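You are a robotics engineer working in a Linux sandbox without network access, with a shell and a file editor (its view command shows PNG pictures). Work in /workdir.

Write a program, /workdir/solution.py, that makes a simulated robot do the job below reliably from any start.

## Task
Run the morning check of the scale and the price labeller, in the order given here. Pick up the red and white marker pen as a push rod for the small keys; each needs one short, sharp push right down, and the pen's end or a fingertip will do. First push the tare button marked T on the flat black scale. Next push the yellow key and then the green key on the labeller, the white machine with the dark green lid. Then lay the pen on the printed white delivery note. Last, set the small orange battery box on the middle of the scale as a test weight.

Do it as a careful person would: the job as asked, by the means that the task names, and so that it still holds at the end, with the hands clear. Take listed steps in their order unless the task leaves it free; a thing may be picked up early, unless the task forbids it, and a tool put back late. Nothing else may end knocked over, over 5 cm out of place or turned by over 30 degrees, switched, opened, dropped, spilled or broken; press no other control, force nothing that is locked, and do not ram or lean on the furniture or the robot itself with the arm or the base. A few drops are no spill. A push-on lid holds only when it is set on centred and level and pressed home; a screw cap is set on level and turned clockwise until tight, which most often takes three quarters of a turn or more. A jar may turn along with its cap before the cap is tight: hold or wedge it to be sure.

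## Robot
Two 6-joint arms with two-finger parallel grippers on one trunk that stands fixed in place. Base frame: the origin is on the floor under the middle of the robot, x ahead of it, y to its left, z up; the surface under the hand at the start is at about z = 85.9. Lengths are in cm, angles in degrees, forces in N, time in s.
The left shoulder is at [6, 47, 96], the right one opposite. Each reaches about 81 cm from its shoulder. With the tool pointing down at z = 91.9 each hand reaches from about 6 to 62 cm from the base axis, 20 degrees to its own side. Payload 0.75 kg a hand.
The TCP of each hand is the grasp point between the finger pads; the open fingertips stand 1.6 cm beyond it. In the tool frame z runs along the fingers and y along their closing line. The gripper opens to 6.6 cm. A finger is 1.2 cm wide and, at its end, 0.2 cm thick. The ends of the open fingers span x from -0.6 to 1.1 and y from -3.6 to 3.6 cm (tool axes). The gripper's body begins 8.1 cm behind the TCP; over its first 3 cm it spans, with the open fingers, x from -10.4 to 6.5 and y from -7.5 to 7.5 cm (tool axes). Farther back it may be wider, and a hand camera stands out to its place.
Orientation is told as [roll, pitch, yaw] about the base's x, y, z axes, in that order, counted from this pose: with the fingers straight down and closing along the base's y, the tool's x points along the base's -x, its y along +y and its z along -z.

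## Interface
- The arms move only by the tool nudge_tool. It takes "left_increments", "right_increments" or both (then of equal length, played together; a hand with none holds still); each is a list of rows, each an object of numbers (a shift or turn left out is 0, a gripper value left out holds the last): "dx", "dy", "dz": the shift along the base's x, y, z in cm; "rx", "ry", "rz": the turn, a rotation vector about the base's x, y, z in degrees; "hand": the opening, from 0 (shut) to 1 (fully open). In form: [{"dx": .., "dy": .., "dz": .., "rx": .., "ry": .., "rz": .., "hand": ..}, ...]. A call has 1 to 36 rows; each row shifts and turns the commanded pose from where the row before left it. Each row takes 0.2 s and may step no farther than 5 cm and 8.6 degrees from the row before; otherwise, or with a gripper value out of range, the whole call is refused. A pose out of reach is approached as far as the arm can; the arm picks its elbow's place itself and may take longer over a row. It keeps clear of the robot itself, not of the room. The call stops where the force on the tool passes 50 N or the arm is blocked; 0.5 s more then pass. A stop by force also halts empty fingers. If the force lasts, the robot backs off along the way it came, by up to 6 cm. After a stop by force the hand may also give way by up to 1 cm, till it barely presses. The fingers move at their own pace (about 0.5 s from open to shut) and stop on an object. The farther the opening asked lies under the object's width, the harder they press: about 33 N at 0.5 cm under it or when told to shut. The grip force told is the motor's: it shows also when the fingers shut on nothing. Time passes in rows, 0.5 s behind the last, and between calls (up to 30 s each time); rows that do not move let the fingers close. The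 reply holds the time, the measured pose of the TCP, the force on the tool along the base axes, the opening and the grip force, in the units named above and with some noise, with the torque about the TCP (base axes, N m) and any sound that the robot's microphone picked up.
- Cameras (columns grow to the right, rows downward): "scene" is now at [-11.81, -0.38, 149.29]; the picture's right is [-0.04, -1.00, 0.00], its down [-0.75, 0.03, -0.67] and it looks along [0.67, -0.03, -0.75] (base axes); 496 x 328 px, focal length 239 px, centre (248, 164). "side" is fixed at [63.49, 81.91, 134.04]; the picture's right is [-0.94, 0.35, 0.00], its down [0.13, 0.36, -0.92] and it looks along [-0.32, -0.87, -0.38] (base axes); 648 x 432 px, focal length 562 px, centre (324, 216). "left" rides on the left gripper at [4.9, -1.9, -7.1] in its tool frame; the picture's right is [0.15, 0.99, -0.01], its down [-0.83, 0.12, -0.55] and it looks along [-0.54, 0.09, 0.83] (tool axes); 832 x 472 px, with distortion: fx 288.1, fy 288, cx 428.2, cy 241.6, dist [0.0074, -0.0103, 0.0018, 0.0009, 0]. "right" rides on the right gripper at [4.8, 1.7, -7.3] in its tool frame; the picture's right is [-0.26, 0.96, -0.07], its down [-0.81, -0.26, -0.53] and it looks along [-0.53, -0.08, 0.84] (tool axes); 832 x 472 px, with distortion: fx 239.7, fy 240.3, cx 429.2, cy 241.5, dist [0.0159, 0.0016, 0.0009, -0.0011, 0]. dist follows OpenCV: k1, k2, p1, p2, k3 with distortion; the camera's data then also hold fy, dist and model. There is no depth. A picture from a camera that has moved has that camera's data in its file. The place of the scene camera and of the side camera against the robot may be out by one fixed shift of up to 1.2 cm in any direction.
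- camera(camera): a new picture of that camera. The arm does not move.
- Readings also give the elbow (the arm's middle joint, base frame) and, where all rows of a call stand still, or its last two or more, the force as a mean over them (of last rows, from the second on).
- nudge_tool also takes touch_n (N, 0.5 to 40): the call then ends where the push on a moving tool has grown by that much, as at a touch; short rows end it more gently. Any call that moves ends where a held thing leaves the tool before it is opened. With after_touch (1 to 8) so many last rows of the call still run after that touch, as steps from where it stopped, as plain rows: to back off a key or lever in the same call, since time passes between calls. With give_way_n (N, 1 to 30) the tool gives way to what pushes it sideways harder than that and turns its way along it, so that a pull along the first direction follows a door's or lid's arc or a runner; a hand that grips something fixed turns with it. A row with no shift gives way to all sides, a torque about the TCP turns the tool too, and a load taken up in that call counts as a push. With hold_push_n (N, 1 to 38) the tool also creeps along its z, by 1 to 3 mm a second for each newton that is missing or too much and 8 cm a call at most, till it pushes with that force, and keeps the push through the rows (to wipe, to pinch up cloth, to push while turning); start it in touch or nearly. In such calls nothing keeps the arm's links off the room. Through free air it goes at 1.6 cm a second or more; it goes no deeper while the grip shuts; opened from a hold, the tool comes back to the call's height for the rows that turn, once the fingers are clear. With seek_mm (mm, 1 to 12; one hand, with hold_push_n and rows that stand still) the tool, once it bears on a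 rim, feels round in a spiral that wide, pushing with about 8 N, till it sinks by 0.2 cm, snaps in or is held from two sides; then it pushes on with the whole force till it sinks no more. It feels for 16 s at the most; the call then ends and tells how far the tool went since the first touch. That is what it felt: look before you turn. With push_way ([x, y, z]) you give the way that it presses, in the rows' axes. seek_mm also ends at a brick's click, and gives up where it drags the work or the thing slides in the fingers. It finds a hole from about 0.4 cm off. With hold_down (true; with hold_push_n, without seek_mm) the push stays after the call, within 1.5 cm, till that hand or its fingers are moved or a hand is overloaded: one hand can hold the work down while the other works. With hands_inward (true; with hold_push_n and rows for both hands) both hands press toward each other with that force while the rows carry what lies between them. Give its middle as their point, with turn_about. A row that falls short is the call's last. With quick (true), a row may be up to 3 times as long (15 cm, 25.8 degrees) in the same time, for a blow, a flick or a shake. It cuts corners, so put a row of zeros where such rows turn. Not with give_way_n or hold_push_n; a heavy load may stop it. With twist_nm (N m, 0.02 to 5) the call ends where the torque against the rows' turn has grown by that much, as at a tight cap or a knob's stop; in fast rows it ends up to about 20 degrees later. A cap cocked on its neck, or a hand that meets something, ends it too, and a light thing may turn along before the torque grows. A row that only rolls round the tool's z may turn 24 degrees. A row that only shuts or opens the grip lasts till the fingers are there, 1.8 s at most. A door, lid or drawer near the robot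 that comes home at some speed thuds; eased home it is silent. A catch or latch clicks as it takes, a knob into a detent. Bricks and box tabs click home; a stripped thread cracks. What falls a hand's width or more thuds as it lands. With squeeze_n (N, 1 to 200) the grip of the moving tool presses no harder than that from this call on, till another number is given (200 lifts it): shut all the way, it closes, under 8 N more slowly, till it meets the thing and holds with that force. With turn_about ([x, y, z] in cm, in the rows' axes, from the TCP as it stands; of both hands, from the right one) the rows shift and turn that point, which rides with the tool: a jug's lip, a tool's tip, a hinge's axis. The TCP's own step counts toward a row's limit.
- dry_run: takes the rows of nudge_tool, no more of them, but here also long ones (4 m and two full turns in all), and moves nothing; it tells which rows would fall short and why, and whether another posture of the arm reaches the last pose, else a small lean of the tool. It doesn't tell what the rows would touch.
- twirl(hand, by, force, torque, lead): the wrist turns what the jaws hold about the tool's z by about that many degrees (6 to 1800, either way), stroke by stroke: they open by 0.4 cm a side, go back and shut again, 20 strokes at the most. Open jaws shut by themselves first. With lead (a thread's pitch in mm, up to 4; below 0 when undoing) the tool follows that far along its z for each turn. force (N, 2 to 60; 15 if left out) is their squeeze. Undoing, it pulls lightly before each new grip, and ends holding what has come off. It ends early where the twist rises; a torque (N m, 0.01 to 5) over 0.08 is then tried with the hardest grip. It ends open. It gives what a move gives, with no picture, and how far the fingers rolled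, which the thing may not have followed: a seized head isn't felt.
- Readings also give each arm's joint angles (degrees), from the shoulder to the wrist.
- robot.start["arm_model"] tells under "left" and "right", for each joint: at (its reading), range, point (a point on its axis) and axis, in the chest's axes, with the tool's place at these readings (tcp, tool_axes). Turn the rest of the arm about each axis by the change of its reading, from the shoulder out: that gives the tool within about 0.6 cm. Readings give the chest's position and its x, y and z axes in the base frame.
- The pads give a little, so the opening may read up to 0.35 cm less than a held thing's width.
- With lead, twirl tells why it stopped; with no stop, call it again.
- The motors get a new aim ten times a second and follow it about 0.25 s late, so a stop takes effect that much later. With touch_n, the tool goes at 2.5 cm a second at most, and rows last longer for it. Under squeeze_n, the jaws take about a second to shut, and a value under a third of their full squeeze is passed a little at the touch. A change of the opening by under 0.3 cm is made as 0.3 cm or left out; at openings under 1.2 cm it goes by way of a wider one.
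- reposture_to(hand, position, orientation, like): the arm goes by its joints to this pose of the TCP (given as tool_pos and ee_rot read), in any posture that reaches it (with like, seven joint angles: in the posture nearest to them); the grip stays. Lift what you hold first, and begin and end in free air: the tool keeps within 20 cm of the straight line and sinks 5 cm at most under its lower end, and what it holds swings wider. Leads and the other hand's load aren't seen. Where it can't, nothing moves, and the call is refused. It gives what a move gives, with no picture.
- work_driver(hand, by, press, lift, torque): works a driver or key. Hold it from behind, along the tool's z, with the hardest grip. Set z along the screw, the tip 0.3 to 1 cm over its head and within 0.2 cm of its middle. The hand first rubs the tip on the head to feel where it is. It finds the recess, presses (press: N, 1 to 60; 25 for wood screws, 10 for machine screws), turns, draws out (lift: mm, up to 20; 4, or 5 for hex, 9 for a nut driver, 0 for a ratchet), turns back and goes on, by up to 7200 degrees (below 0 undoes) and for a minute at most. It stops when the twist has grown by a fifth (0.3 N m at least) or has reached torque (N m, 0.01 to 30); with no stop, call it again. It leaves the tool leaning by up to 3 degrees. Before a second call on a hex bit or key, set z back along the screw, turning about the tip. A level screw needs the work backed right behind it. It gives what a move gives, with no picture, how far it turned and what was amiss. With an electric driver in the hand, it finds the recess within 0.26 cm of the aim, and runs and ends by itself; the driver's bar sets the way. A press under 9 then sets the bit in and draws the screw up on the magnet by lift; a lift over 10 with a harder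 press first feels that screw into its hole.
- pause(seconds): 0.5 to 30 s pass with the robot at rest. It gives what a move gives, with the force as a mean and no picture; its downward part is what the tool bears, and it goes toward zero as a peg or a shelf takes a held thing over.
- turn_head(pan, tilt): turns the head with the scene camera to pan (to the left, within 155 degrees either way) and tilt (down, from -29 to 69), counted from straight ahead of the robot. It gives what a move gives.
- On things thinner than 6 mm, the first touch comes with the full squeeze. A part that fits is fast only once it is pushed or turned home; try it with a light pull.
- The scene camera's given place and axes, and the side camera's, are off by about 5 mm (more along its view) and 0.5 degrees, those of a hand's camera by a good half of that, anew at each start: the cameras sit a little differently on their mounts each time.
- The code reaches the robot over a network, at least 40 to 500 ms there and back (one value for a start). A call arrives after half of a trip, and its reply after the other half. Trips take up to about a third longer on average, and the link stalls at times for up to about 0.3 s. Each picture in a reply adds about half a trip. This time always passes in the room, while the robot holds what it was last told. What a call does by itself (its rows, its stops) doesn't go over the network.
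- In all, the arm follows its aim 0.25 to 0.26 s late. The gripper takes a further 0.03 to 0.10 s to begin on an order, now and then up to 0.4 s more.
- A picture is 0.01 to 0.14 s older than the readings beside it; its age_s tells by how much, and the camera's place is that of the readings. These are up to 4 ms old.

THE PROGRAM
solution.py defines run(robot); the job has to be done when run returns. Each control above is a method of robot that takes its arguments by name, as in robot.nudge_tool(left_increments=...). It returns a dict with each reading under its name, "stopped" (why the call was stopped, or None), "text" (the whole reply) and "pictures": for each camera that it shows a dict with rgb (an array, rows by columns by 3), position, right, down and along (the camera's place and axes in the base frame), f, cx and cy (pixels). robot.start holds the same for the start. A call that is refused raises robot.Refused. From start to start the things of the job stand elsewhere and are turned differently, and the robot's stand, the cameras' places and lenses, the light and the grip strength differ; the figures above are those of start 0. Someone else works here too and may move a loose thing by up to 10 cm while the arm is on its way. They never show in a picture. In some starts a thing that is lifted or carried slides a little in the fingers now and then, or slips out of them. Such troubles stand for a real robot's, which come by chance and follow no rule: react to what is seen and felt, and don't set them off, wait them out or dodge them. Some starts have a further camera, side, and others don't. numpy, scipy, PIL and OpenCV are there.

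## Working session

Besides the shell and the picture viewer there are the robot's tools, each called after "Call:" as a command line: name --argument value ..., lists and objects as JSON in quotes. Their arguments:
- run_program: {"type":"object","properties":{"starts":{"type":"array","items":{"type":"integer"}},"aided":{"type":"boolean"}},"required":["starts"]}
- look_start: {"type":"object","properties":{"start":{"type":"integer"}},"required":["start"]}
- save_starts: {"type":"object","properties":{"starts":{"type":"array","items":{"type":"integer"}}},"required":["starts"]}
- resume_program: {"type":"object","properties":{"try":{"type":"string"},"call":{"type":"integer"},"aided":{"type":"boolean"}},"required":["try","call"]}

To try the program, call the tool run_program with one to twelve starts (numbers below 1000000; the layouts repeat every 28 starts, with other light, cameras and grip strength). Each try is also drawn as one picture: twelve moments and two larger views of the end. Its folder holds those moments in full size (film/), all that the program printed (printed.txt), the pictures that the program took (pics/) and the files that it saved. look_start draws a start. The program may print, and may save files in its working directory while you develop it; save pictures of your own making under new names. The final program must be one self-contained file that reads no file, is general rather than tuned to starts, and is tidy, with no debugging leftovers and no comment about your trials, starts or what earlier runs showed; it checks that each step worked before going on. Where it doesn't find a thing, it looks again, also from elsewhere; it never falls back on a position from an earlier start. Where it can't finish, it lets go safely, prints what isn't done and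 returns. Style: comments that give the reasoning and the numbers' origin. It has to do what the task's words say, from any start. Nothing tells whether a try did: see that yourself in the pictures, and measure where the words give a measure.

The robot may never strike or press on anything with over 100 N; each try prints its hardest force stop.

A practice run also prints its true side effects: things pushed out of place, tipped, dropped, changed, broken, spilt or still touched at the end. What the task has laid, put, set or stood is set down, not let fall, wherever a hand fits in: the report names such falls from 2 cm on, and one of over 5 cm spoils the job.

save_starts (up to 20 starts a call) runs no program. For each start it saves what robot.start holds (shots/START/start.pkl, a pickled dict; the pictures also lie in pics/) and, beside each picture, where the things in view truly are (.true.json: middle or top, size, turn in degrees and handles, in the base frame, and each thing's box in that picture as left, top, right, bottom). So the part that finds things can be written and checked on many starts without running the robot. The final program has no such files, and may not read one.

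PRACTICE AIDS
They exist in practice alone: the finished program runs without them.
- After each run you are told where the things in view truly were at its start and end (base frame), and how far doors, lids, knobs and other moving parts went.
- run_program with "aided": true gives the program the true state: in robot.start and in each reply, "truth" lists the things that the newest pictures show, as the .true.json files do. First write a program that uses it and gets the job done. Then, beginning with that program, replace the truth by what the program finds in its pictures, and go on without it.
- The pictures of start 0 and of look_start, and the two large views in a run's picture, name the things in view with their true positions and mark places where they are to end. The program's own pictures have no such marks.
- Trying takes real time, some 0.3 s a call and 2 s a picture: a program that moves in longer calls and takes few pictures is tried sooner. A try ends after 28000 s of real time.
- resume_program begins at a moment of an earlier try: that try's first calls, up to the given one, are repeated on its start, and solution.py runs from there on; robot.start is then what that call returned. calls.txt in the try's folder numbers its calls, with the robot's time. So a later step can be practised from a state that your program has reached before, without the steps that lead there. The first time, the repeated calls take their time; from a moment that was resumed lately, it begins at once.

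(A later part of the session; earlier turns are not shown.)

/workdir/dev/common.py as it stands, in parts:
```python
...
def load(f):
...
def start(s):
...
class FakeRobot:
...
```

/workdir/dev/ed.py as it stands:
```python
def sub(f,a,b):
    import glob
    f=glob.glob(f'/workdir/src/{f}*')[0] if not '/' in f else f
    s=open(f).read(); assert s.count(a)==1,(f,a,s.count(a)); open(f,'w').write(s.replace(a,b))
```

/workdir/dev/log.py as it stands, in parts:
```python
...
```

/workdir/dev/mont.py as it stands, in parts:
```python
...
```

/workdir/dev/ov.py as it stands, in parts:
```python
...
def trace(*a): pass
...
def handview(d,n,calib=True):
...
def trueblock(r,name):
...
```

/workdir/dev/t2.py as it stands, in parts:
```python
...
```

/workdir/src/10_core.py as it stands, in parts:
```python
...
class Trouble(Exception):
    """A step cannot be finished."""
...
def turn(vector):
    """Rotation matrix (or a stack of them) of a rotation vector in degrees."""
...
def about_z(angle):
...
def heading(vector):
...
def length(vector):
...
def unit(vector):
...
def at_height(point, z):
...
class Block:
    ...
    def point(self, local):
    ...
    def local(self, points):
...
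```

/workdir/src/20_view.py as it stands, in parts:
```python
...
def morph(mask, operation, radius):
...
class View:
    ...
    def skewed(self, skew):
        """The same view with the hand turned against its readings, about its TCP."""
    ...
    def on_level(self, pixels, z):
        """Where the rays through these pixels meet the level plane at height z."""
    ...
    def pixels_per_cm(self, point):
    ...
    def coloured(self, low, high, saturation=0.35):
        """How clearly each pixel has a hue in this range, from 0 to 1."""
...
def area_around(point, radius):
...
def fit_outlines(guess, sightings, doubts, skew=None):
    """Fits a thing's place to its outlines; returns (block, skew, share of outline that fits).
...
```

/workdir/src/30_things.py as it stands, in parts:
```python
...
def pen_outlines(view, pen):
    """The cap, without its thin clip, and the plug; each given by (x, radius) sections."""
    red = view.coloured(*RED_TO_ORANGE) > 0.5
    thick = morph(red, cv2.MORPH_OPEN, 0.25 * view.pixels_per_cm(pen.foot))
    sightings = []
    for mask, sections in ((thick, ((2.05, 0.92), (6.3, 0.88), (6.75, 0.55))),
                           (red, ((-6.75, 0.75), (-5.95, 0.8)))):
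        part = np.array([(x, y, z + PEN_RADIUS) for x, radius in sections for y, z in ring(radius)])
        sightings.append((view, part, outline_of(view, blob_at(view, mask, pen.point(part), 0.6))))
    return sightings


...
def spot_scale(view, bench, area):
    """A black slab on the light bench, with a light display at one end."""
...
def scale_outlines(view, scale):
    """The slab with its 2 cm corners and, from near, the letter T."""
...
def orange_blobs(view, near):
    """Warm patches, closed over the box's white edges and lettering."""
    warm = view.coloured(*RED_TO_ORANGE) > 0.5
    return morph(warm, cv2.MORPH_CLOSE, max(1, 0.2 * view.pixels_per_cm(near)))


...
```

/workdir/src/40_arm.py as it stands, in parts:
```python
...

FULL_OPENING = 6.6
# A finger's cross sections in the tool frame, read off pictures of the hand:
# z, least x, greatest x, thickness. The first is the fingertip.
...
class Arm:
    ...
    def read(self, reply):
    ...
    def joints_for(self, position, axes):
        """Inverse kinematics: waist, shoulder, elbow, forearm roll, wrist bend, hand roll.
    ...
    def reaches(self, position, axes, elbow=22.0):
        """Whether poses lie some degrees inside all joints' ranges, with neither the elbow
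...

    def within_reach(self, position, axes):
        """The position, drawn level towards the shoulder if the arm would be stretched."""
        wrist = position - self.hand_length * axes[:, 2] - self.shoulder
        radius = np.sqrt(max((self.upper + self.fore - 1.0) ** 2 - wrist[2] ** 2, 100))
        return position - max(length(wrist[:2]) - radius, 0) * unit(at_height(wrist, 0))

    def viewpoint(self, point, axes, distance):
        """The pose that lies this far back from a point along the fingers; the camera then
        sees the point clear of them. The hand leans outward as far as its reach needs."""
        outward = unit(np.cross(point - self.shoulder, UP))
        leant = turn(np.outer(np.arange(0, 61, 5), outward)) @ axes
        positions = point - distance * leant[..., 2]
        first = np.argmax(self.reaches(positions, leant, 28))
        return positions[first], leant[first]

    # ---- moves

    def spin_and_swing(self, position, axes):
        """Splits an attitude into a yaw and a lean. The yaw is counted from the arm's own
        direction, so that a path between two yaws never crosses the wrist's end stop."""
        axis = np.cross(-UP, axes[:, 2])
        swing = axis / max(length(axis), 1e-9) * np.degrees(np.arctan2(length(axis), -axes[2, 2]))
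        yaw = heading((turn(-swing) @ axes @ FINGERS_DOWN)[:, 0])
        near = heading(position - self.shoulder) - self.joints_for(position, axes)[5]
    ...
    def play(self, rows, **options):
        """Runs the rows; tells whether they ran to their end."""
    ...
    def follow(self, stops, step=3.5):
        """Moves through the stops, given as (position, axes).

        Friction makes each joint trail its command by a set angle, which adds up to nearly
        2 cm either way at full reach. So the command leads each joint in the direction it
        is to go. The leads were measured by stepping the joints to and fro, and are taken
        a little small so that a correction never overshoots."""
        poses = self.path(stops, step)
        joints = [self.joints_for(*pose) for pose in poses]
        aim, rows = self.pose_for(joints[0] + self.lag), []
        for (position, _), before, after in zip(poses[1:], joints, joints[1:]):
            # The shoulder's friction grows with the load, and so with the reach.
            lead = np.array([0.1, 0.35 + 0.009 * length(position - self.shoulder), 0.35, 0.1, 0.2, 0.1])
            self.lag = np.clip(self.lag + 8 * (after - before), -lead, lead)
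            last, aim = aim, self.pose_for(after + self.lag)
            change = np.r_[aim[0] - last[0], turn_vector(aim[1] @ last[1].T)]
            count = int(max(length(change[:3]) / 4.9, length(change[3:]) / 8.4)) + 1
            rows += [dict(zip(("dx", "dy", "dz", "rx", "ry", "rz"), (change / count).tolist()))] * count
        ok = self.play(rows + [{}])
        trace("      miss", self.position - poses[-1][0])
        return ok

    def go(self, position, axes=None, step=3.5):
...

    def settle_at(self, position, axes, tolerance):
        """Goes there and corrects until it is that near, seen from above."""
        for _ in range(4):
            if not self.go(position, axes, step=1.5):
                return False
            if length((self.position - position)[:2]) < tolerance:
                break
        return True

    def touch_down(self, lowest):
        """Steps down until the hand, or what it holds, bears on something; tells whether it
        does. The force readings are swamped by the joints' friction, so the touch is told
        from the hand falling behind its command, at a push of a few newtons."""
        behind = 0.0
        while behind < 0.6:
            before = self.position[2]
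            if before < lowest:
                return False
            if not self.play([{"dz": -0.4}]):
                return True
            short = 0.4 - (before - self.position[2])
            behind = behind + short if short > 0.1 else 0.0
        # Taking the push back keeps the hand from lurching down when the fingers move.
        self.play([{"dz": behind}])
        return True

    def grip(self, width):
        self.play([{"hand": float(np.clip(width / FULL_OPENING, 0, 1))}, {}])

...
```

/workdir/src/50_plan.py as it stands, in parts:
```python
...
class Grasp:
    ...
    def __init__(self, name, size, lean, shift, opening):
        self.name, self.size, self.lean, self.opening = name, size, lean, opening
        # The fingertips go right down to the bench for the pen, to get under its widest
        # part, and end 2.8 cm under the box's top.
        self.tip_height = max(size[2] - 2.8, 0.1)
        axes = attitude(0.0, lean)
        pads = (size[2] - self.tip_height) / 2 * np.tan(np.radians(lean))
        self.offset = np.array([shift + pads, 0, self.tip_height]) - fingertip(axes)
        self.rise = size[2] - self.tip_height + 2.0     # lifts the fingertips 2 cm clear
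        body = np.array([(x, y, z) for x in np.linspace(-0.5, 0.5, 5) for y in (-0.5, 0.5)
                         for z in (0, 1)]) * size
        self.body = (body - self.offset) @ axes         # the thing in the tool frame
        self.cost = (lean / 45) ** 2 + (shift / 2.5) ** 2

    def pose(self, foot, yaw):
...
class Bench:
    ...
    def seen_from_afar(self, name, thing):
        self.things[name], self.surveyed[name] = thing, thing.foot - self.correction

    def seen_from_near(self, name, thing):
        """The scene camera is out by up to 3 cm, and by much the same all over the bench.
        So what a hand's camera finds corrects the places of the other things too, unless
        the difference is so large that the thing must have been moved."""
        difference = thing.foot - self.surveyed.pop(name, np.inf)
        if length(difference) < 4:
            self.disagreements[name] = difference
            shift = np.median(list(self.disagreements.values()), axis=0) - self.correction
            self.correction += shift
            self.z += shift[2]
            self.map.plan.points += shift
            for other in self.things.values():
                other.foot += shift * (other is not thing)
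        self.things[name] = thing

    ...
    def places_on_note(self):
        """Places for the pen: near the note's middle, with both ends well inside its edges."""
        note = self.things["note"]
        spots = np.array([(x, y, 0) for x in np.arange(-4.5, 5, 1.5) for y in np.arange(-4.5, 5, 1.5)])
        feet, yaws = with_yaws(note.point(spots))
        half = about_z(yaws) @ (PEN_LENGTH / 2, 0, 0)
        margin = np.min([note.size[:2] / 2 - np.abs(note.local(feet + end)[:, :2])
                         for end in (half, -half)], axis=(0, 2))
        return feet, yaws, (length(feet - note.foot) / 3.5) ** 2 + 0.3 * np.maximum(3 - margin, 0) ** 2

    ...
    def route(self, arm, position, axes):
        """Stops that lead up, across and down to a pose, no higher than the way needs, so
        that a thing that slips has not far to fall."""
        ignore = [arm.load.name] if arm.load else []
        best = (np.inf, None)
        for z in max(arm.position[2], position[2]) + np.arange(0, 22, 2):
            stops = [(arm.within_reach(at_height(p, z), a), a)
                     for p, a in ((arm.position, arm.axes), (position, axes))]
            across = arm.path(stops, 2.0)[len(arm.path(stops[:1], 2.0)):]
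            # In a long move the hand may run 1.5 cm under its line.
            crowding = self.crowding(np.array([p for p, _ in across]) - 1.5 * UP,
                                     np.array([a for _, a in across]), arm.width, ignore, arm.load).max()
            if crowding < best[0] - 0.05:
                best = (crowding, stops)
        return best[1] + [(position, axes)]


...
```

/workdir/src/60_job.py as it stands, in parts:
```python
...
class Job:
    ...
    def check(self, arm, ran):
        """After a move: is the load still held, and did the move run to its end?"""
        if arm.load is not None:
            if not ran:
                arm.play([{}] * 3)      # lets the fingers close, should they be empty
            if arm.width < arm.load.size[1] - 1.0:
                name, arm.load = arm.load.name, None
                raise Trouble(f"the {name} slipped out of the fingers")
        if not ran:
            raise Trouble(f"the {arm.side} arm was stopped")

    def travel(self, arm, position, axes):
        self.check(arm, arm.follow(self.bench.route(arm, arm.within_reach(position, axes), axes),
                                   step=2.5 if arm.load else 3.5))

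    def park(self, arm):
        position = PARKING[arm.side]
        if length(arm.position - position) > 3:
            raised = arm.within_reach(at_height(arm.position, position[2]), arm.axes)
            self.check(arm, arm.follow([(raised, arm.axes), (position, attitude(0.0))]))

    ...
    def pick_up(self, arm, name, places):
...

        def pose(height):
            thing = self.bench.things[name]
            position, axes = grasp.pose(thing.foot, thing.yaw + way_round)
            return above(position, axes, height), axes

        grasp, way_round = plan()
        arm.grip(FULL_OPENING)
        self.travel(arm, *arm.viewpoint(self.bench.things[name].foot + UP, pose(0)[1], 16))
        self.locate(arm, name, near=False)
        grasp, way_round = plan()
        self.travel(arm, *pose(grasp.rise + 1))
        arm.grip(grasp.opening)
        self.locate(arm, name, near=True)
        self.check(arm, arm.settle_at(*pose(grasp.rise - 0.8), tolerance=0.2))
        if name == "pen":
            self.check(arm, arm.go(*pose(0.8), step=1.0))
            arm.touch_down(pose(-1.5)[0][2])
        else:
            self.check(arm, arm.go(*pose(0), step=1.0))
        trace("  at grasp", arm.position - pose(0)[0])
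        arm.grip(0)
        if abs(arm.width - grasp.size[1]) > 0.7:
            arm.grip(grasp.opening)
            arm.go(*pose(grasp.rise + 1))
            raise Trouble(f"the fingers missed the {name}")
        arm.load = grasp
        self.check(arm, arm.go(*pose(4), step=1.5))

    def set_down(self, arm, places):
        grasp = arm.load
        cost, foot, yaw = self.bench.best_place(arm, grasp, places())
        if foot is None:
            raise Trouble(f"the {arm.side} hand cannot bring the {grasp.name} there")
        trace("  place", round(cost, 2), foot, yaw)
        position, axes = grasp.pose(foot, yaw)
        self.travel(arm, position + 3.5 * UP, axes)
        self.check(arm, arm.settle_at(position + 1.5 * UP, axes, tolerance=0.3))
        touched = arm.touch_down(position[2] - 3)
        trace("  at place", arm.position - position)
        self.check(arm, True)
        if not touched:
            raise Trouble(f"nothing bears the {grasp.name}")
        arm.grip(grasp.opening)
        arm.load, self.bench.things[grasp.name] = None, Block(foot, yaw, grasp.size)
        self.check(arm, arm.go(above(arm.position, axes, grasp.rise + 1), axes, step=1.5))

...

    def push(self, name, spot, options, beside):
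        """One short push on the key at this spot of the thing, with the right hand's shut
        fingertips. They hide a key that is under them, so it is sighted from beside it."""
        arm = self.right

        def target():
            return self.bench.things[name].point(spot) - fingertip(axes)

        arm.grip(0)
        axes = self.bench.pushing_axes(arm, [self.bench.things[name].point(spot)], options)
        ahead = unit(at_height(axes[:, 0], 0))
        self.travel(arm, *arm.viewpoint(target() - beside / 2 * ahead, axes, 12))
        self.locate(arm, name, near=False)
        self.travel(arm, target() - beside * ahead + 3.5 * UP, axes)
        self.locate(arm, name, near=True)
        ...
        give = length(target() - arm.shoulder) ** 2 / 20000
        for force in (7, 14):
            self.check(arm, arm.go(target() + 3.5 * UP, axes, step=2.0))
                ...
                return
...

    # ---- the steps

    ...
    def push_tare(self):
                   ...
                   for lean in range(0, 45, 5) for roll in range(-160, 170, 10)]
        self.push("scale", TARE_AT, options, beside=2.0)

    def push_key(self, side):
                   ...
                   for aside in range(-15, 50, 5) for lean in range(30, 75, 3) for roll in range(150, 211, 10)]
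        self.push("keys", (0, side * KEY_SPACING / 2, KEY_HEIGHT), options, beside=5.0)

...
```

View /workdir/dev/m1.png

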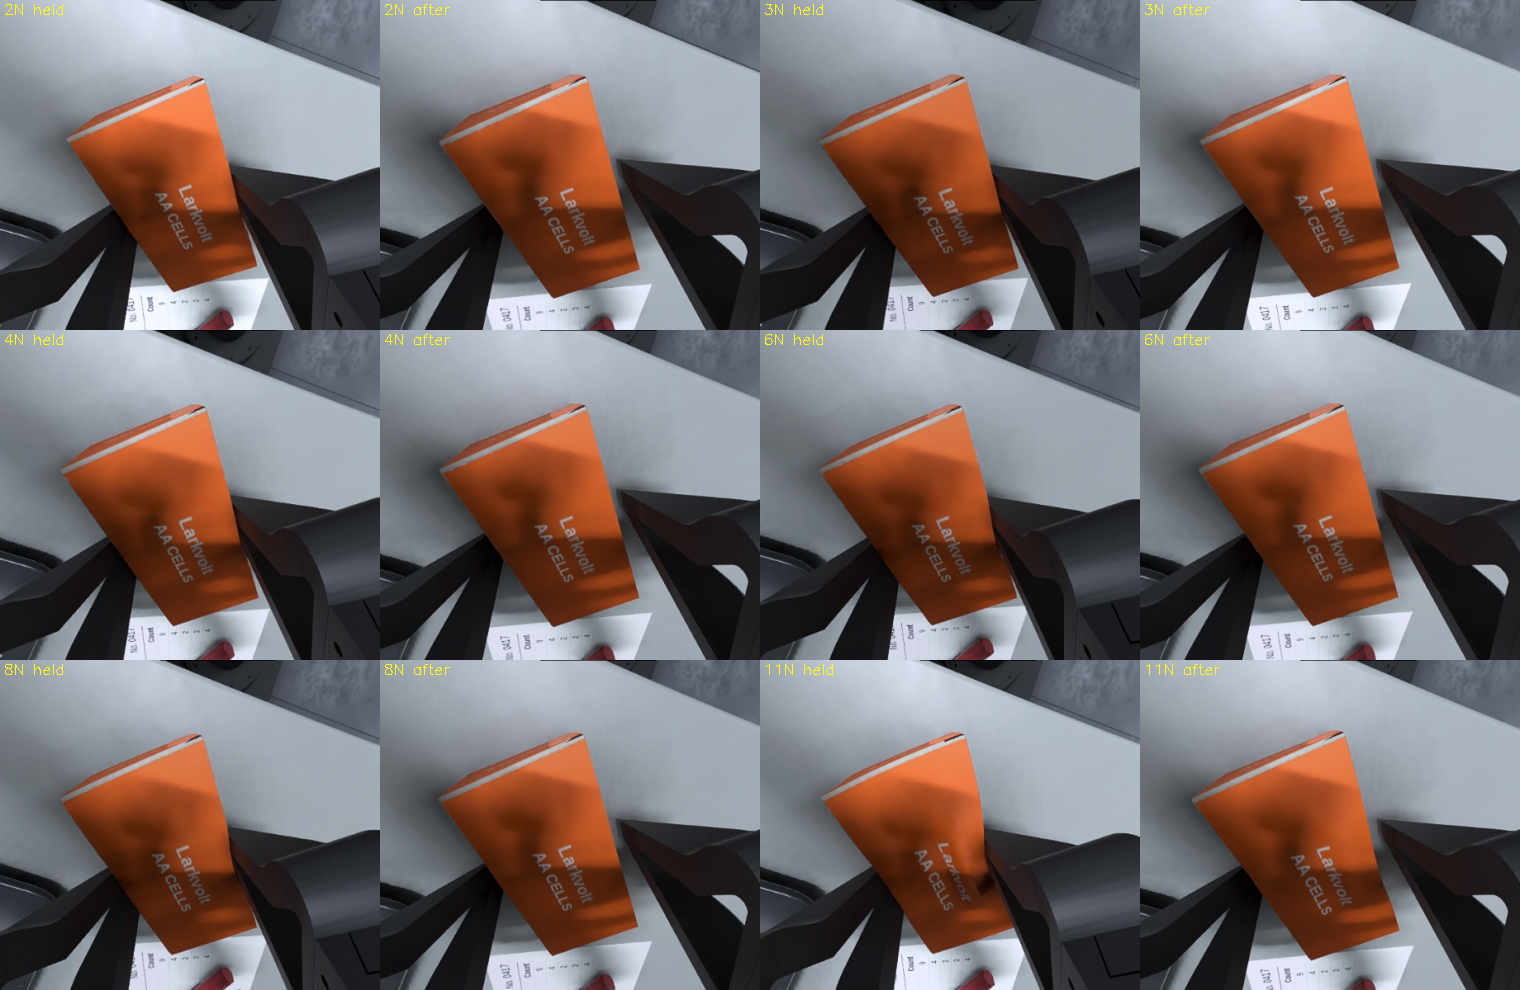

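```bash
cd /workdir && cat > dev/fr.py <<'E'
exec(open('/workdir/dev/common.py').read())
def moves(d):
    f=open(d+'/moves.pkl','rb');o=[]
    while True:
        try:o.append(pickle.load(f))
        except EOFError: return o
D=[]
for d in sorted(sum([glob.glob(f'runs/{a}*') for a in sys.argv[1:]],[])):
    st=pickle.load(open(d+'/start.pkl','rb'))
    for side in('left','right'):
        A=Arm(FakeRobot(st),side);P,R=A.position.copy(),A.axes.copy();q0=A.joints_for(P,R);rec=[]
        for h,rows,o,stack in moves(d):
            if h!=side: continue
            qs=[A.joints_for(P,R)]
            for r in rows:
                P=P+[r.get(k,0) for k in('dx','dy','dz')];R=turn([r.get(k,0) for k in('rx','ry','rz')])@R;qs.append(A.joints_for(P,R))
            A.read(o)
            if o['stopped'] or any('reach' in k for k in o): break
            q=A.joints_for(A.position,A.axes);rec.append((stack[0],qs[-1]-q,q-q0,qs[-1]-qs[max(-3,-len(qs))],length((A.position-A.shoulder)[:2]),q,P-A.position));q0=q
        D.append((d,side,rec))
if __name__=='__main__':
  for d,side,rec in D[1:2]+D[2:3]:
    print(d,side)
    for s,lag,dq,dl,r,q,dp in rec:
        if s not in('grip','hold_pen'): print(f'{s[:6]:6}',lag,'last',dl[[1,2,4]].round(1),round(r),dp.round(1))
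E
python dev/fr.py 011_start0 011_start14
```

```text
runs/011_start0 right
park   [ 0.76 -1.28  1.55 -0.21 -0.6   0.68] last [-1.1  0.7  0.3] 20 [-0.5  0.2 -0.3]
travel [-0.72 -1.22 -0.58  0.48 -0.12 -0.79] last [ 0.   5.6 -5.6] 46 [ 0.3 -0.4  1.3]
travel [-0.49  1.2  -1.18  0.91  0.47 -0.77] last [ 1.1  3.2 -4.3] 48 [ 0.4 -0.  -0.4]
go     [-0.2   1.   -1.52  0.78  0.48 -0.44] last [ 0.5 -0.6  0.4] 48 [ 0.5  0.2 -0. ]
go     [-0.12  0.94 -0.7   0.77  0.01 -0.37] last [ 0.5  2.5 -2.9] 48 [ 0.2  0.2 -0.4]
push   [-0.15 -1.37 -1.11  0.57  0.16 -0.42] last [-1.5 -2.9  4.4] 48 [0.5 0.2 1.8]
travel [ 0.09 -2.12  1.28 -1.31 -2.44  1.07] last [-0.5  1.7 -3. ] 52 [-0.  -0.1  1.6]
travel [-0.25 -0.29  0.83 -1.45 -2.42  1.04] last [0. 0. 0.] 54 [0.2 0.2 0.2]
travel [-0.31  0.28  0.51 -1.31 -2.09  1.32] last [ 1.5  5.1 -5.1] 63 [ 0.3  0.1 -0.2]
go     [-0.11  0.38 -0.47 -0.79 -1.52  0.98] last [ 3.4 -5.6  1.7] 67 [0.4 0.2 0.3]
go     [ 0.07  0.45 -0.21 -0.57 -1.59  0.43] last [ 0.6  2.  -1.9] 67 [0.2 0.5 0. ]
push   [-0.12 -2.66  0.14 -0.69 -1.79  0.7 ] last [-1.2 -3.8  4.2] 68 [0.1 0.1 3.5]
travel [-0.12 -2.05  0.65 -1.57 -2.02  1.56] last [0. 0. 0.] 58 [-0.  -0.1  2.1]
travel [-0.29  0.13  0.79 -1.55 -2.39  1.59] last [ 0.7  3.3 -3.4] 65 [ 0.4  0.  -0.1]
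go     [-0.36  0.07 -0.43  0.26 -1.54 -0.21] last [ 3.9 -6.9  2.3] 69 [0.5 0.1 0.6]
go     [-0.38 -0.3   0.95 -0.16 -2.32  0.01] last [ 0.1  2.2 -1.8] 69 [ 0.3 -0.   0.2]
push   [-0.21 -2.86  0.24 -0.06 -2.04  0.2 ] last [-0.5 -5.1  5. ] 69 [ 0.1 -0.   3.8]
park   [ 0.94 -0.84  0.97 -0.94 -0.34  1.05] last [-1.2  1.   2. ] 20 [-0.3  0.  -0.2]
travel [-0.09  0.49 -0.94 -0.3  -0.21 -0.21] last [ 3.3 -1.4 -2.5] 52 [0.4 0.2 0. ]
travel [-0.17 -0.43 -1.45 -0.23  1.02 -0.36] last [ 0.9  5.2 -5.2] 53 [0.3 0.  1.2]
go     [-0.25 -1.81 -0.75 -0.47  0.39 -0.02] last [-1.4  2.8 -2.5] 53 [ 0.5 -0.   2.1]
go     [-0.    0.81 -1.07 -0.58  0.38  0.61] last [ 0.4  1.3 -1.7] 53 [ 0.3  0.1 -0.2]
go     [ 0.08 -0.77 -3.74 -0.5   2.04  0.12] last [ 0.1 -5.3  5.6] 53 [0.5 0.5 2.7]
park   [ 0.27 -0.64  0.55 -0.72 -0.17  0.17] last [-1.8  1.3  0.5] 20 [-0.3 -0.1 -0. ]
travel [-0.22  1.83 -3.38 -0.53  1.46 -0.46] last [ 3.7 -1.2 -3.2] 52 [0.6 0.2 0.1]
travel [-0.17  0.73 -2.5  -0.51  1.35  0.12] last [ 1.2  5.4 -5.3] 53 [0.5 0.2 0.6]
go     [ 0.06 -1.42 -1.78 -0.43  0.81 -0.17] last [-2.3  4.2 -3.9] 53 [0.4 0.4 2.2]
go     [ 0.09  1.03 -1.65 -0.29  0.61  0.03] last [ 0.3  1.3 -1.7] 53 [ 0.3  0.3 -0.1]
go     [-0.24 -0.57 -3.76 -0.53  1.67  0.12] last [-0.1 -4.7  5.2] 53 [0.8 0.5 2.5]
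runs/011_start14 left
park   [-1.22  0.01  0.68  0.9  -1.45 -1.04] last [ 1.7 -1.1 -0.6] 20 [ 0.4  0.  -0.4]
travel [-0.13  1.12  0.03 -0.7  -0.18  0.52] last [ 1.5  4.5 -5. ] 30 [ 0.  -0.3 -0.6]
travel [ 0.28  1.63  0.21 -0.9  -0.52  1.3 ] last [ 3.1  4.  -6.9] 29 [-0.1 -0.1 -0.9]
go     [ 0.08  1.7  -0.18 -0.64 -0.5   0.72] last [ 1.4  0.8 -2.3] 30 [ 0.  -0.2 -0.8]
go     [ 0.31  1.92 -0.44 -1.05 -0.38  1.47] last [ 1.   0.4 -1.5] 30 [ 0.1 -0.2 -0.8]
touch_ [ 0.33  1.83 -0.26 -1.07 -0.36  1.53] last [ 0.6  0.3 -0.8] 30 [ 0.  -0.1 -0.8]
touch_ [ 0.31  2.32 -0.13 -1.17 -0.79  1.49] last [ 0.6  0.3 -0.8] 30 [-0.  -0.1 -1.1]
touch_ [ 0.21  2.86  0.16 -1.21 -1.55  1.47] last [ 0.6  0.3 -0.8] 30 [-0.1 -0.1 -1.5]
touch_ [ 0.24  1.9  -0.39 -0.9  -0.16  1.13] last [-1.  -0.5  1.4] 30 [-0.  -0.1 -0.8]
go     [ 0.82 -0.04 -1.08 -1.15 -0.1   1.39] last [-1.3 -1.3  2.3] 30 [ 0.8 -0.3  0.6]
travel [ 0.18  1.56 -1.39 -0.5   0.58  0.38] last [0. 0. 0.] 37 [ 0.5 -0.3 -0.3]
travel [-0.44  0.49 -0.17  0.92 -0.41 -0.42] last [ 0.6  3.2 -3.8] 51 [ 0.1 -0.1 -0.4]
go     [-0.76 -1.8   0.25  1.12 -0.97 -0.81] last [-2.5  4.3 -5. ] 51 [ 0.4 -0.4  1.5]
touch_ [-0.78 -1.61  0.33  1.16 -1.05 -0.85] last [ 0.2  0.4 -0.6] 51 [ 0.4 -0.4  1.2]
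touch_ [-0.71 -1.36 -0.34  1.07 -0.61 -0.77] last [ 0.2  0.4 -0.6] 51 [ 0.5 -0.3  1.3]
touch_ [-0.65 -0.92 -0.36  0.93 -0.79 -0.74] last [ 0.2  0.4 -0.6] 51 [ 0.6 -0.3  1. ]
touch_ [-0.65 -0.5  -0.32  0.92 -0.94 -0.67] last [ 0.2  0.4 -0.6] 51 [ 0.5 -0.3  0.6]
touch_ [-0.63 -0.92 -1.05  0.95 -0.1  -0.58] last [-0.4 -0.8  1.2] 51 [ 0.6 -0.3  1.3]
go     [-0.68 -1.78 -1.27  0.88  0.03 -0.49] last [-0.1 -2.1  2.1] 51 [ 0.6 -0.4  2.2]
```

```bash
cd /workdir && python dev/ov.py 3 600 011_start0:12:box 011_start1:12:box 011_start14:12:box 011_start14:2:pen 011_start14:3:pen 011_start14:5:scale
```

```text
011_start0:12:box spot 0.86 (array([ 0.63, -0.56, -0.56]), 3.8021385355647226) [ 0.08  0.23 -0.36]
   fit [ 0.45 -0.64 -0.67] 4.0 0.999 [-0.98  2.67 -0.01] 1.0 [47]
011_start1:12:box spot 0.66 (array([ 4.07, -2.14, -1.  ]), -83.10512416998002) [ 0.1  -0.19  0.  ]
   fit [ 3.55 -0.52 -0.13] -87.8 1.008 [ 4.97 -1.01  0.08] 0.64 [44]
011_start14:12:box spot 0.76 (array([ 0.82,  0.4 , -0.23]), 179.75102479821396) [-0.09 -0.11  0.24]
   fit [ 1.26  0.61 -0.23] 179.7 1.0 [ 1.58 -1.78 -0.  ] 0.83 [46]
011_start14:2:pen spot 0.67 (array([-0.4,  0.8,  0. ]), 0.0) [-0.07 -0.11  0.21]
   fit [0.15 2.06 0.33] -5.3 1.006 [ 3.67 -2.43  0.23] 0.86 [43, 42]
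011_start14:3:pen spot 0.27 (array([0. , 0.8, 0. ]), 0.0) [-0.08 -0.11  0.21]
   fit [-0.05  0.72  0.47] -1.5 1.006 [ 0.35 -0.35  0.06] 0.84 [48, 10]
011_start14:5:scale spot 0.21 (array([-0.8, -0.8,  0. ]), 6.0) [-0.1   0.17  0.03]
   fit [-0.66 -0.67 -0.2 ] 5.3 0.998 [2.15 0.64 0.07] 0.96 [46, 34]
```

View /workdir/dev/m1.png

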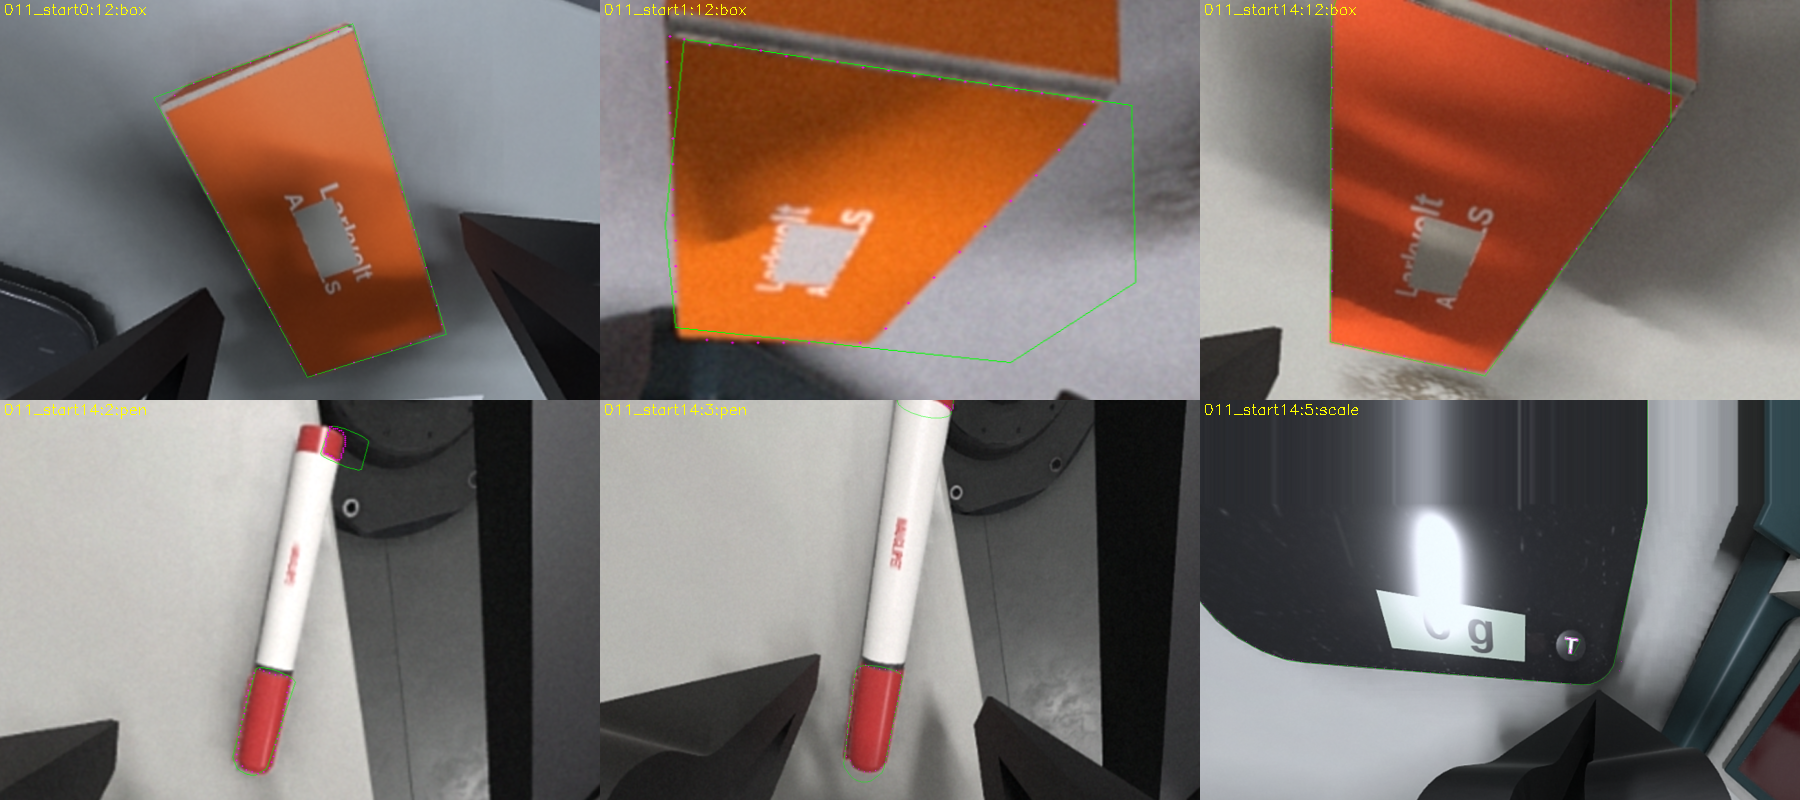

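```bash
cd /workdir && python - <<'E'
exec(open('/workdir/dev/ed.py').read())
sub('30','''    red = view.coloured(*RED_TO_ORANGE) > 0.5
    thick = morph(red, cv2.MORPH_OPEN, 0.25 * view.pixels_per_cm(pen.foot))
''','''    red, per_cm = view.coloured(*RED_TO_ORANGE) > 0.5, view.pixels_per_cm(pen.foot)
    red |= morph(red, cv2.MORPH_CLOSE, 0.25 * per_cm) & (view.value > 0.8)      # highlights
    thick = morph(red, cv2.MORPH_OPEN, 0.25 * per_cm)
''')
sub('30','max(1, 0.2 * view.pixels_per_cm(near))','max(1, 0.45 * view.pixels_per_cm(near))')
# arm
s=open('src/40_arm.py').read()
a=s.index('    def within_reach');b=s.index('    # ---- moves')
s=s[:a]+'''    def within_reach(self, point, axes, back=0.0):
        """The pose at this point, or so far back from it along the fingers, with the hand
        leant outward by as much as the arm needs to get there."""
        outward = unit(np.cross(point - self.shoulder, UP))
        leant = turn(np.outer(np.arange(0, 61, 3), outward)) @ axes
        positions = point - back * leant[..., 2]
        first = np.argmax(self.reaches(positions, leant))
        return positions[first], leant[first]

'''+s[b:]
a=s.index('    def settle_at');b=s.index('    def touch_down')
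s=s[:a]+'''    def settle_at(self, position, axes, tolerances):
        """Goes there and corrects until it is that near: along the fingers' closing line,
        level across that line, and in height."""
        frame = about_z(heading(axes[:, 1]))
        for _ in range(4):
            if not self.go(position, axes, step=1.5):
                return False
            if np.all(np.abs((self.position - position) @ frame) < tolerances):
                break
        return True

'''+s[b:]
open('src/40_arm.py','w').write(s)
sub('40','0.35 + 0.009 * length','0.4 + 0.013 * length')
sub('40','''    def grip(self, width):
        self.play([{"hand": float(np.clip(width / FULL_OPENING, 0, 1))}, {}])''','''    def grip(self, width, squeeze=FULL_SQUEEZE):
        self.play([{"hand": width / FULL_OPENING}, {}, {}], squeeze_n=squeeze)''')
sub('40','FULL_OPENING = 6.6\n','FULL_OPENING, FULL_SQUEEZE = 6.6, 200\n')
sub('50','''            stops = [(arm.within_reach(at_height(p, z), a), a)''','''            stops = [arm.within_reach(at_height(p, z), a)''')
sub('50','''        self.cost = (lean / 45) ** 2 + (shift / 2.5) ** 2
''','''        # The box is thin card: 3 N hold it, and from about 10 N on it keeps a dent. In so
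        # light a grip it would swing down if it were held far from its middle.
        self.squeeze = 5 if name == "box" else FULL_SQUEEZE
        self.cost = (lean / 45) ** 2 + (shift / (1.3 if name == "box" else 2.5)) ** 2
''')
sub('50','''np.arange(-4.5, 5, 1.5) for y in np.arange(-4.5, 5, 1.5)])''','''np.arange(-6, 7, 1.5) for y in np.arange(-6, 7, 1.5)])''')
sub('50','self.surveyed.pop(name, np.inf)','self.surveyed[name]')
sub('60','''        self.check(arm, arm.follow(self.bench.route(arm, arm.within_reach(position, axes), axes),
                                   step=2.5 if arm.load else 3.5))
''','''        self.check(arm, arm.follow(self.bench.route(arm, position, axes), step=2.5 if arm.load else 3.5))
''')
sub('60','''arm.follow([(raised, arm.axes), (position''','''arm.follow([raised, (position''')
sub('60','arm.viewpoint(self.bench.things[name].foot + UP, pose(0)[1], 16)','arm.within_reach(self.bench.things[name].foot + UP, pose(0)[1], back=16)')
sub('60','arm.viewpoint(target() - beside / 2 * ahead, axes, 12)','arm.within_reach(target() - beside / 2 * ahead, axes, back=12)')
sub('60','tolerance=0.2))','(0.2, 0.6, 1.5)))')
sub('60','''arm.go(*pose(0), step=1.0))''','''arm.settle_at(*pose(0), (0.5, 0.8, 0.5)))''')
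sub('60','''        arm.grip(0)
        if abs(arm.width - grasp.size[1]) > 0.7:''','''        arm.grip(0, grasp.squeeze)
        if not -1.2 < arm.width - grasp.size[1] < 0.6:''')
sub('60','arm.load.size[1] - 1.0','arm.load.size[1] - 1.2')
sub('60','tolerance=0.3))','(0.4, 0.4, 1.5)))')
sub('60','''        arm.grip(grasp.opening)
        arm.load, self''','''        arm.grip(grasp.opening, grasp.squeeze)
        arm.load, self''')
s=open('src/60_job.py').read()
a=s.index('        for force in (7, 14)');b=s.index('    # ---- the steps')
s=s[:a]+'''        for force in (9, 16):
            self.check(arm, arm.go(target() + 3.5 * UP, axes, step=2.0))
            self.check(arm, arm.settle_at(target() + 2.2 * UP, axes, (0.15, 0.2, 0.6)))
            trace("  hover", arm.position - target())
            bottom = force * give + 0.4
            depths = [*np.arange(stride - 2.2, bottom - 0.3, stride), bottom, bottom, -4.0]
            ran = arm.follow([(target() - depth * UP, axes) for depth in depths])
            clicked = "click" in str(arm.reply.get("heard"))
            if not ran:
                arm.go(target() + 4 * UP, axes)
            if clicked:
                return
        raise Trouble("the key did not click")

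'''+s[b:]
open('src/60_job.py','w').write(s)
sub('60','options, beside):','options, beside, stride):')
sub('60','beside=2.0','beside=2.0, stride=0.8')
sub('60','beside=5.0','beside=5.0, stride=1.3')
E
./mk
python - <<'E'
import sys;sys.argv=['x']
exec(open('/workdir/dev/ov.py').read().split("if __name__=='__main__':\n  ims")[0])
for d in ('011_start0','011_start1','011_start14'):
  for n in(4,5):
    v,r,A=handview('runs/'+d,n);t=trueblock(r,'scale');b=g=spot_scale(v,t.foot[2],area_around(t.foot,12));skew=np.zeros(3)
    for _ in range(2):
        S=scale_outlines(v.skewed(skew),b);b,skew,sh=fit_outlines(g,S[:1],(3,.7,15),skew)
    p=b.local(v.skewed(skew).on_level(S[1][2],b.point(TARE_AT)[2]))-TARE_AT;print(p.min(0)[:2],p.max(0)[:2],b.foot-t.foot,skew)
E
```

```text
[-0.48 -0.45] [0.19 0.4 ] [-1.07 -0.59 -0.14] [ 3.21  1.   -0.02]
[-0.79 -0.36] [-0.1  0.5] [-0.57 -0.75  0.01] [ 1.45 -0.43  0.09]
[-0.39 -0.42] [0.31 0.43] [ 0.57  0.31 -0.09] [ 1.   -0.05 -0.22]
[-0.41 -0.38] [0.31 0.51] [ 0.17 -0.03 -0.26] [ 0.72  1.2  -0.23]
[-0.38 -0.7 ] [0.27 0.18] [-0.73 -0.55 -0.01] [ 0.37  0.26 -0.03]
[-0.36 -0.38] [0.38 0.48] [-0.77 -0.8  -0.17] [ 0.56  1.03 -0.25]
```

Call:
run_program --starts '[1,7,14]' --aided true

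```text
start 1: the program ran to its end; ended at 131 s after 76 calls; force stops 1, the hardest at 50 N; side effects: battery box is still touched; picture: runs/013_start1/film.png
truly, at the start (base frame, cm): marker pen middle [43.7, 31.7, 87.0], turned 28.0 degrees; kitchen scale tare button middle [51.0, -30.2, 88.0], slid to -0.0 (shut 0.0, open 0.2); clear key middle [64.8, -23.9, 96.3], slid to -0.0 (shut 0.0, open 0.2); print key middle [65.4, -18.4, 96.3], slid to -0.0 (shut 0.0, open 0.2); delivery note middle [49.0, 13.1, 86.1], turned 3.0 degrees; battery box middle [55.3, -5.1, 88.1], turned 135.0 degrees; kitchen scale pan top [45.0, -20.0, 87.9], turned 3.0 degrees; kitchen scale middle [45.0, -21.8, 87.0], turned 3.0 degrees
truly, at the end (base frame, cm): marker pen middle [49.4, 14.0, 87.0], turned -32.0 degrees; kitchen scale tare button middle [51.0, -30.1, 88.0], slid to -0.0 (shut 0.0, open 0.2); clear key middle [64.8, -23.9, 96.3], slid to -0.0 (shut 0.0, open 0.2); print key middle [65.4, -18.4, 96.3], slid to -0.0 (shut 0.0, open 0.2); delivery note middle [49.1, 13.0, 86.1], turned 3.0 degrees; battery box middle [54.3, -4.3, 88.5]; kitchen scale pan top [45.0, -20.0, 87.9], turned 3.0 degrees; kitchen scale middle [45.1, -21.8, 87.0], turned 3.0 degrees; boxed bulb middle [78.6, 7.0, 91.9], turned -138.0 degrees; labeller roll lid middle [73.6, -22.4, 96.7], turned to -0.0 degrees (shut 0.0, open 105.0); price labeller middle [69.2, -27.9, 96.9], turned -97.0 degrees; right bench drawer middle [42.7, -41.0, 74.2], slid to 0.0 (shut 0.0, open 33.0); left bench drawer middle [51.4, 34.5, 74.2], slid to 0.0 (shut 0.0, open 33.0)
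truly, parts that move: kitchen scale tare button slides from 0 (shut) to 2 (open) mm: -0 at the start, -0 to -0 on the way, -0 at the end; clear key slides from 0 (shut) to 2 (open) mm: -0 at the start, -0 to -0 on the way, -0 at the end; print key slides from 0 (shut) to 2 (open) mm: -0 at the start, -0 to -0 on the way, -0 at the end; right bench drawer slides from 0 (shut) to 330 (open) mm: 0 at the start, 0 to 0 on the way, 0 at the end; left bench drawer slides from 0 (shut) to 330 (open) mm: 0 at the start, 0 to 0 on the way, 0 at the end; labeller roll lid turns from 0 (shut) to 105 (open) degrees: -0 at the start, -0 to -0 on the way, -0 at the end

start 7: the program ran to its end; ended at 19 s after 8 calls; force stops 0; side effects: none; picture: runs/013_start7/film.png
truly, at the start (base frame, cm): marker pen middle [56.3, 21.7, 87.4], turned -120.0 degrees; kitchen scale tare button middle [56.3, -26.2, 88.4], slid to -0.0 (shut 0.0, open 0.2); clear key middle [69.4, -20.6, 96.7], slid to -0.0 (shut 0.0, open 0.2); print key middle [69.9, -15.1, 96.7], slid to -0.0 (shut 0.0, open 0.2); delivery note middle [69.6, 18.3, 86.5], turned -92.0 degrees; battery box middle [45.1, 7.4, 88.5], turned -172.0 degrees; kitchen scale pan top [49.3, -16.8, 88.3], turned 9.0 degrees; kitchen scale middle [49.5, -18.6, 87.4], turned 9.0 degrees
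truly, at the end (base frame, cm): marker pen middle [56.3, 21.7, 87.4], turned -120.0 degrees; clear key middle [69.4, -20.6, 96.7], slid to -0.0 (shut 0.0, open 0.2); print key middle [69.9, -15.1, 96.7], slid to -0.0 (shut 0.0, open 0.2); delivery note middle [69.6, 18.3, 86.5], turned -92.0 degrees; battery box middle [45.1, 7.4, 88.5], turned -172.0 degrees; kitchen scale pan top [49.3, -16.8, 88.3], turned 9.0 degrees; kitchen scale middle [49.5, -18.6, 87.4], turned 9.0 degrees
truly, parts that move: kitchen scale tare button slides from 0 (shut) to 2 (open) mm: -0 at the start, -0 to -0 on the way, -0 at the end; clear key slides from 0 (shut) to 2 (open) mm: -0 at the start, -0 to -0 on the way, -0 at the end; print key slides from 0 (shut) to 2 (open) mm: -0 at the start, -0 to -0 on the way, -0 at the end

start 14: the program ran to its end; ended at 81 s after 43 calls; force stops 0; side effects: marker is still touched; picture: runs/013_start14/film.png
truly, at the start (base frame, cm): marker pen middle [29.8, 28.1, 85.9], turned 65.0 degrees; kitchen scale tare button middle [50.3, -17.7, 86.9], slid to -0.0 (shut 0.0, open 0.2); clear key middle [62.7, -8.6, 95.2], slid to -0.0 (shut 0.0, open 0.2); print key middle [62.8, -3.1, 95.2], slid to -0.0 (shut 0.0, open 0.2); delivery note middle [56.1, 40.4, 85.0], turned -164.0 degrees; battery box middle [44.5, 13.3, 87.0], turned -169.0 degrees; kitchen scale pan top [43.7, -7.9, 86.8], turned 6.0 degrees; kitchen scale middle [43.9, -9.7, 85.9], turned 6.0 degrees; right bench drawer middle [42.6, -27.9, 73.1], slid to 0.0 (shut 0.0, open 33.0)
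truly, at the end (base frame, cm): marker pen middle [37.3, 20.4, 94.4], turned 51.0 degrees; kitchen scale tare button middle [50.3, -17.7, 86.9], slid to -0.0 (shut 0.0, open 0.2); clear key middle [62.7, -8.6, 95.2], slid to -0.0 (shut 0.0, open 0.2); print key middle [62.8, -3.1, 95.2], slid to -0.0 (shut 0.0, open 0.2); delivery note middle [56.1, 40.4, 85.0], turned -164.0 degrees; battery box middle [44.5, 13.3, 87.0], turned -169.0 degrees; kitchen scale pan top [43.7, -7.9, 86.8], turned 6.0 degrees; kitchen scale middle [43.9, -9.7, 85.9], turned 6.0 degrees; price labeller middle [67.5, -12.2, 95.8], turned -91.0 degrees; right bench drawer middle [42.6, -27.9, 73.1], slid to 0.0 (shut 0.0, open 33.0); labeller roll lid middle [71.4, -6.2, 95.6], turned to -0.0 degrees (shut 0.0, open 105.0); boxed bulb middle [71.2, 24.9, 90.8], turned -127.0 degrees; left bench drawer middle [43.3, 48.1, 73.1], slid to 0.0 (shut 0.0, open 33.0); rubber stamp middle [78.2, -44.1, 88.9], turned -135.0 degrees; measuring jug middle [87.4, -32.9, 92.3], turned -134.0 degrees; price labeller cord middle [90.3, -20.6, 89.9]
truly, parts that move: kitchen scale tare button slides from 0 (shut) to 2 (open) mm: -0 at the start, -0 to -0 on the way, -0 at the end; clear key slides from 0 (shut) to 2 (open) mm: -0 at the start, -0 to -0 on the way, -0 at the end; print key slides from 0 (shut) to 2 (open) mm: -0 at the start, -0 to -0 on the way, -0 at the end; right bench drawer slides from 0 (shut) to 330 (open) mm: 0 at the start, 0 to 0 on the way, 0 at the end; left bench drawer slides from 0 (shut) to 330 (open) mm: 0 at the start, 0 to 0 on the way, 0 at the end; labeller roll lid turns from 0 (shut) to 105 (open) degrees: -0 at the start, -0 to -0 on the way, -0 at the end
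```

```bash
cd /workdir && python dev/log.py 013 | grep -v "spot\|STEP push\|fit keys\|fit scale"
```

```text
== 013_start1
STEP pick up the pen
 fetch pen left 0.07679398496078106
 grasp 0.08 lean 5 yaw 27 offset [0.43 0. 1.74]
 fit pen [43.52 30.06 86.39] 29 1.007 skew [ 0.42 -0.68 0.08] 0.95 [36 37]
 grasp 0.04 lean 5 yaw 29 offset [0.43 0. 1.74]
 fit pen [43.53 30.92 86.18] 30 0.995 skew [ 1.1 -2.23 -0.39] 0.93 [40 43]
 at grasp [ 0.02 -0.11 -0.03]
push axes [ 18.67 20. -80. 0.26] 0.2631124230386039
 hover [-0.08 -0.04 2.28]
 #29 t48.4 R 9 [50.77 -30.64 93.58] [19.5 -3.3 -61.6] F [0.2 0.4 -9.8] w 0.0 25.9 push<push_tare {'heard': 'click'} miss [-0.04 -0. -0.16]
push axes [ -1. 51. 190. 0.17] 0.2403071510416201
 hover [0.07 0.01 2.32]
 #39 t68.3 R 9 [63.53 -22.91 101.78] [11.9 49.9 -165.5] F [0.0 0.0 -9.5] w 0.0 25.8 push<push_key {'heard': 'click'} miss [-0.01 0.1 -0.06]
push axes [ 4.4 45. 180. 0.02] 0.015625
 hover [-0.02 -0.03 2.3 ]
 #48 t80.1 R 9 [64.45 -17.43 102.38] [-0.3 45.8 -175.7] F [-7.4 -3.9 -7.9] w 0.0 25.6 push<push_key {'heard': 'click'} miss [-0.02 0.17 0.57]
STEP lay the pen on the note
 place 0.0 [48.96 13.86 86.18] 330.0
 at place [ 0.1 -0.16 0.23]
 pen on note [ 0.33 1.17 -0. ]
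STEP set the box on the scale
 fetch box left inf
 grasp 2.88 lean 45 yaw -46 offset [0.86 0. 2.92]
 fit box [55.61 -4.66 86.87] -44 0.998 skew [ 4.06 -1.97 -0.05] 1.0 [46]
 grasp 2.84 lean 45 yaw -44 offset [0.86 0. 2.92]
 fit box [55.18 -4.84 86.59] -44 0.996 skew [ 5.05 -1.68 0.11] 0.91 [44]
 at grasp [-0.16 0.12 -0.09]
 #73 t128.7 L 4 [54.67 -4.53 90.03] [0.0 -42.9 -43.9] F [-20.3 22.4 -2.5] w 4.6 2.8 go<pick_up {'stopped': 'stopped in row 4 (left hand): the force on the tool passed its limit at 50 N (the readings are from after the stop); the c
Trying to set the box on the scale: the left arm was stopped.
STEP set the box on the scale
Trying to set the box on the scale: the left hand cannot bring the box there.
Not done: set the box on the scale.
== 013_start14
STEP pick up the pen
 fetch pen left 0.20386675016445713
 grasp 0.2 lean -10 yaw 62 offset [0.22 0. 1.66]
 fit pen [30.29 30.16 85.67] 64 0.993 skew [ 4.25 -2.48 0.04] 0.99 [43 33]
 grasp 0.1 lean -10 yaw 64 offset [0.22 0. 1.66]
 fit pen [30.29 30.16 85.67] 64 0.993 skew [ 4.25 -2.48 0.04] 0.0 [0 0]
Trying to pick up the pen: the pen is not clearly seen.
STEP pick up the pen
 fetch pen left 0.16482653613743287
 grasp 0.16 lean 5 yaw 50 offset [0.43 0. 1.74]
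 fit pen [32.82 21.13 85.78] 51 0.997 skew [-1.44 1.47 -0.09] 0.93 [38 35]
 grasp 0.08 lean 5 yaw 51 offset [0.43 0. 1.74]
 fit pen [33.2 21.29 85.47] 51 0.993 skew [ 0.47 -0.38 0.04] 0.91 [39 30]
 at grasp [ 0.02 0.03 -0.43]
push axes [ 33.75 20. -90. 0.25] 0.25
Trying to push the tare button: the scale is not clearly seen.
push axes [ 33.75 20. -90. 0.25] 0.25
Trying to push the tare button: the scale is not clearly seen.
Not done: push the tare button; push the yellow key; push the green key; lay the pen on the note; set the box on the scale.
== 013_start7
STEP pick up the pen
 fetch pen left inf
Trying to pick up the pen: the left hand cannot get at the pen.
STEP pick up the pen
 fetch pen left inf
Trying to pick up the pen: the left hand cannot get at the pen.
Not done: pick up the pen; push the tare button; push the yellow key; push the green key; lay the pen on the note; set the box on the scale.
```

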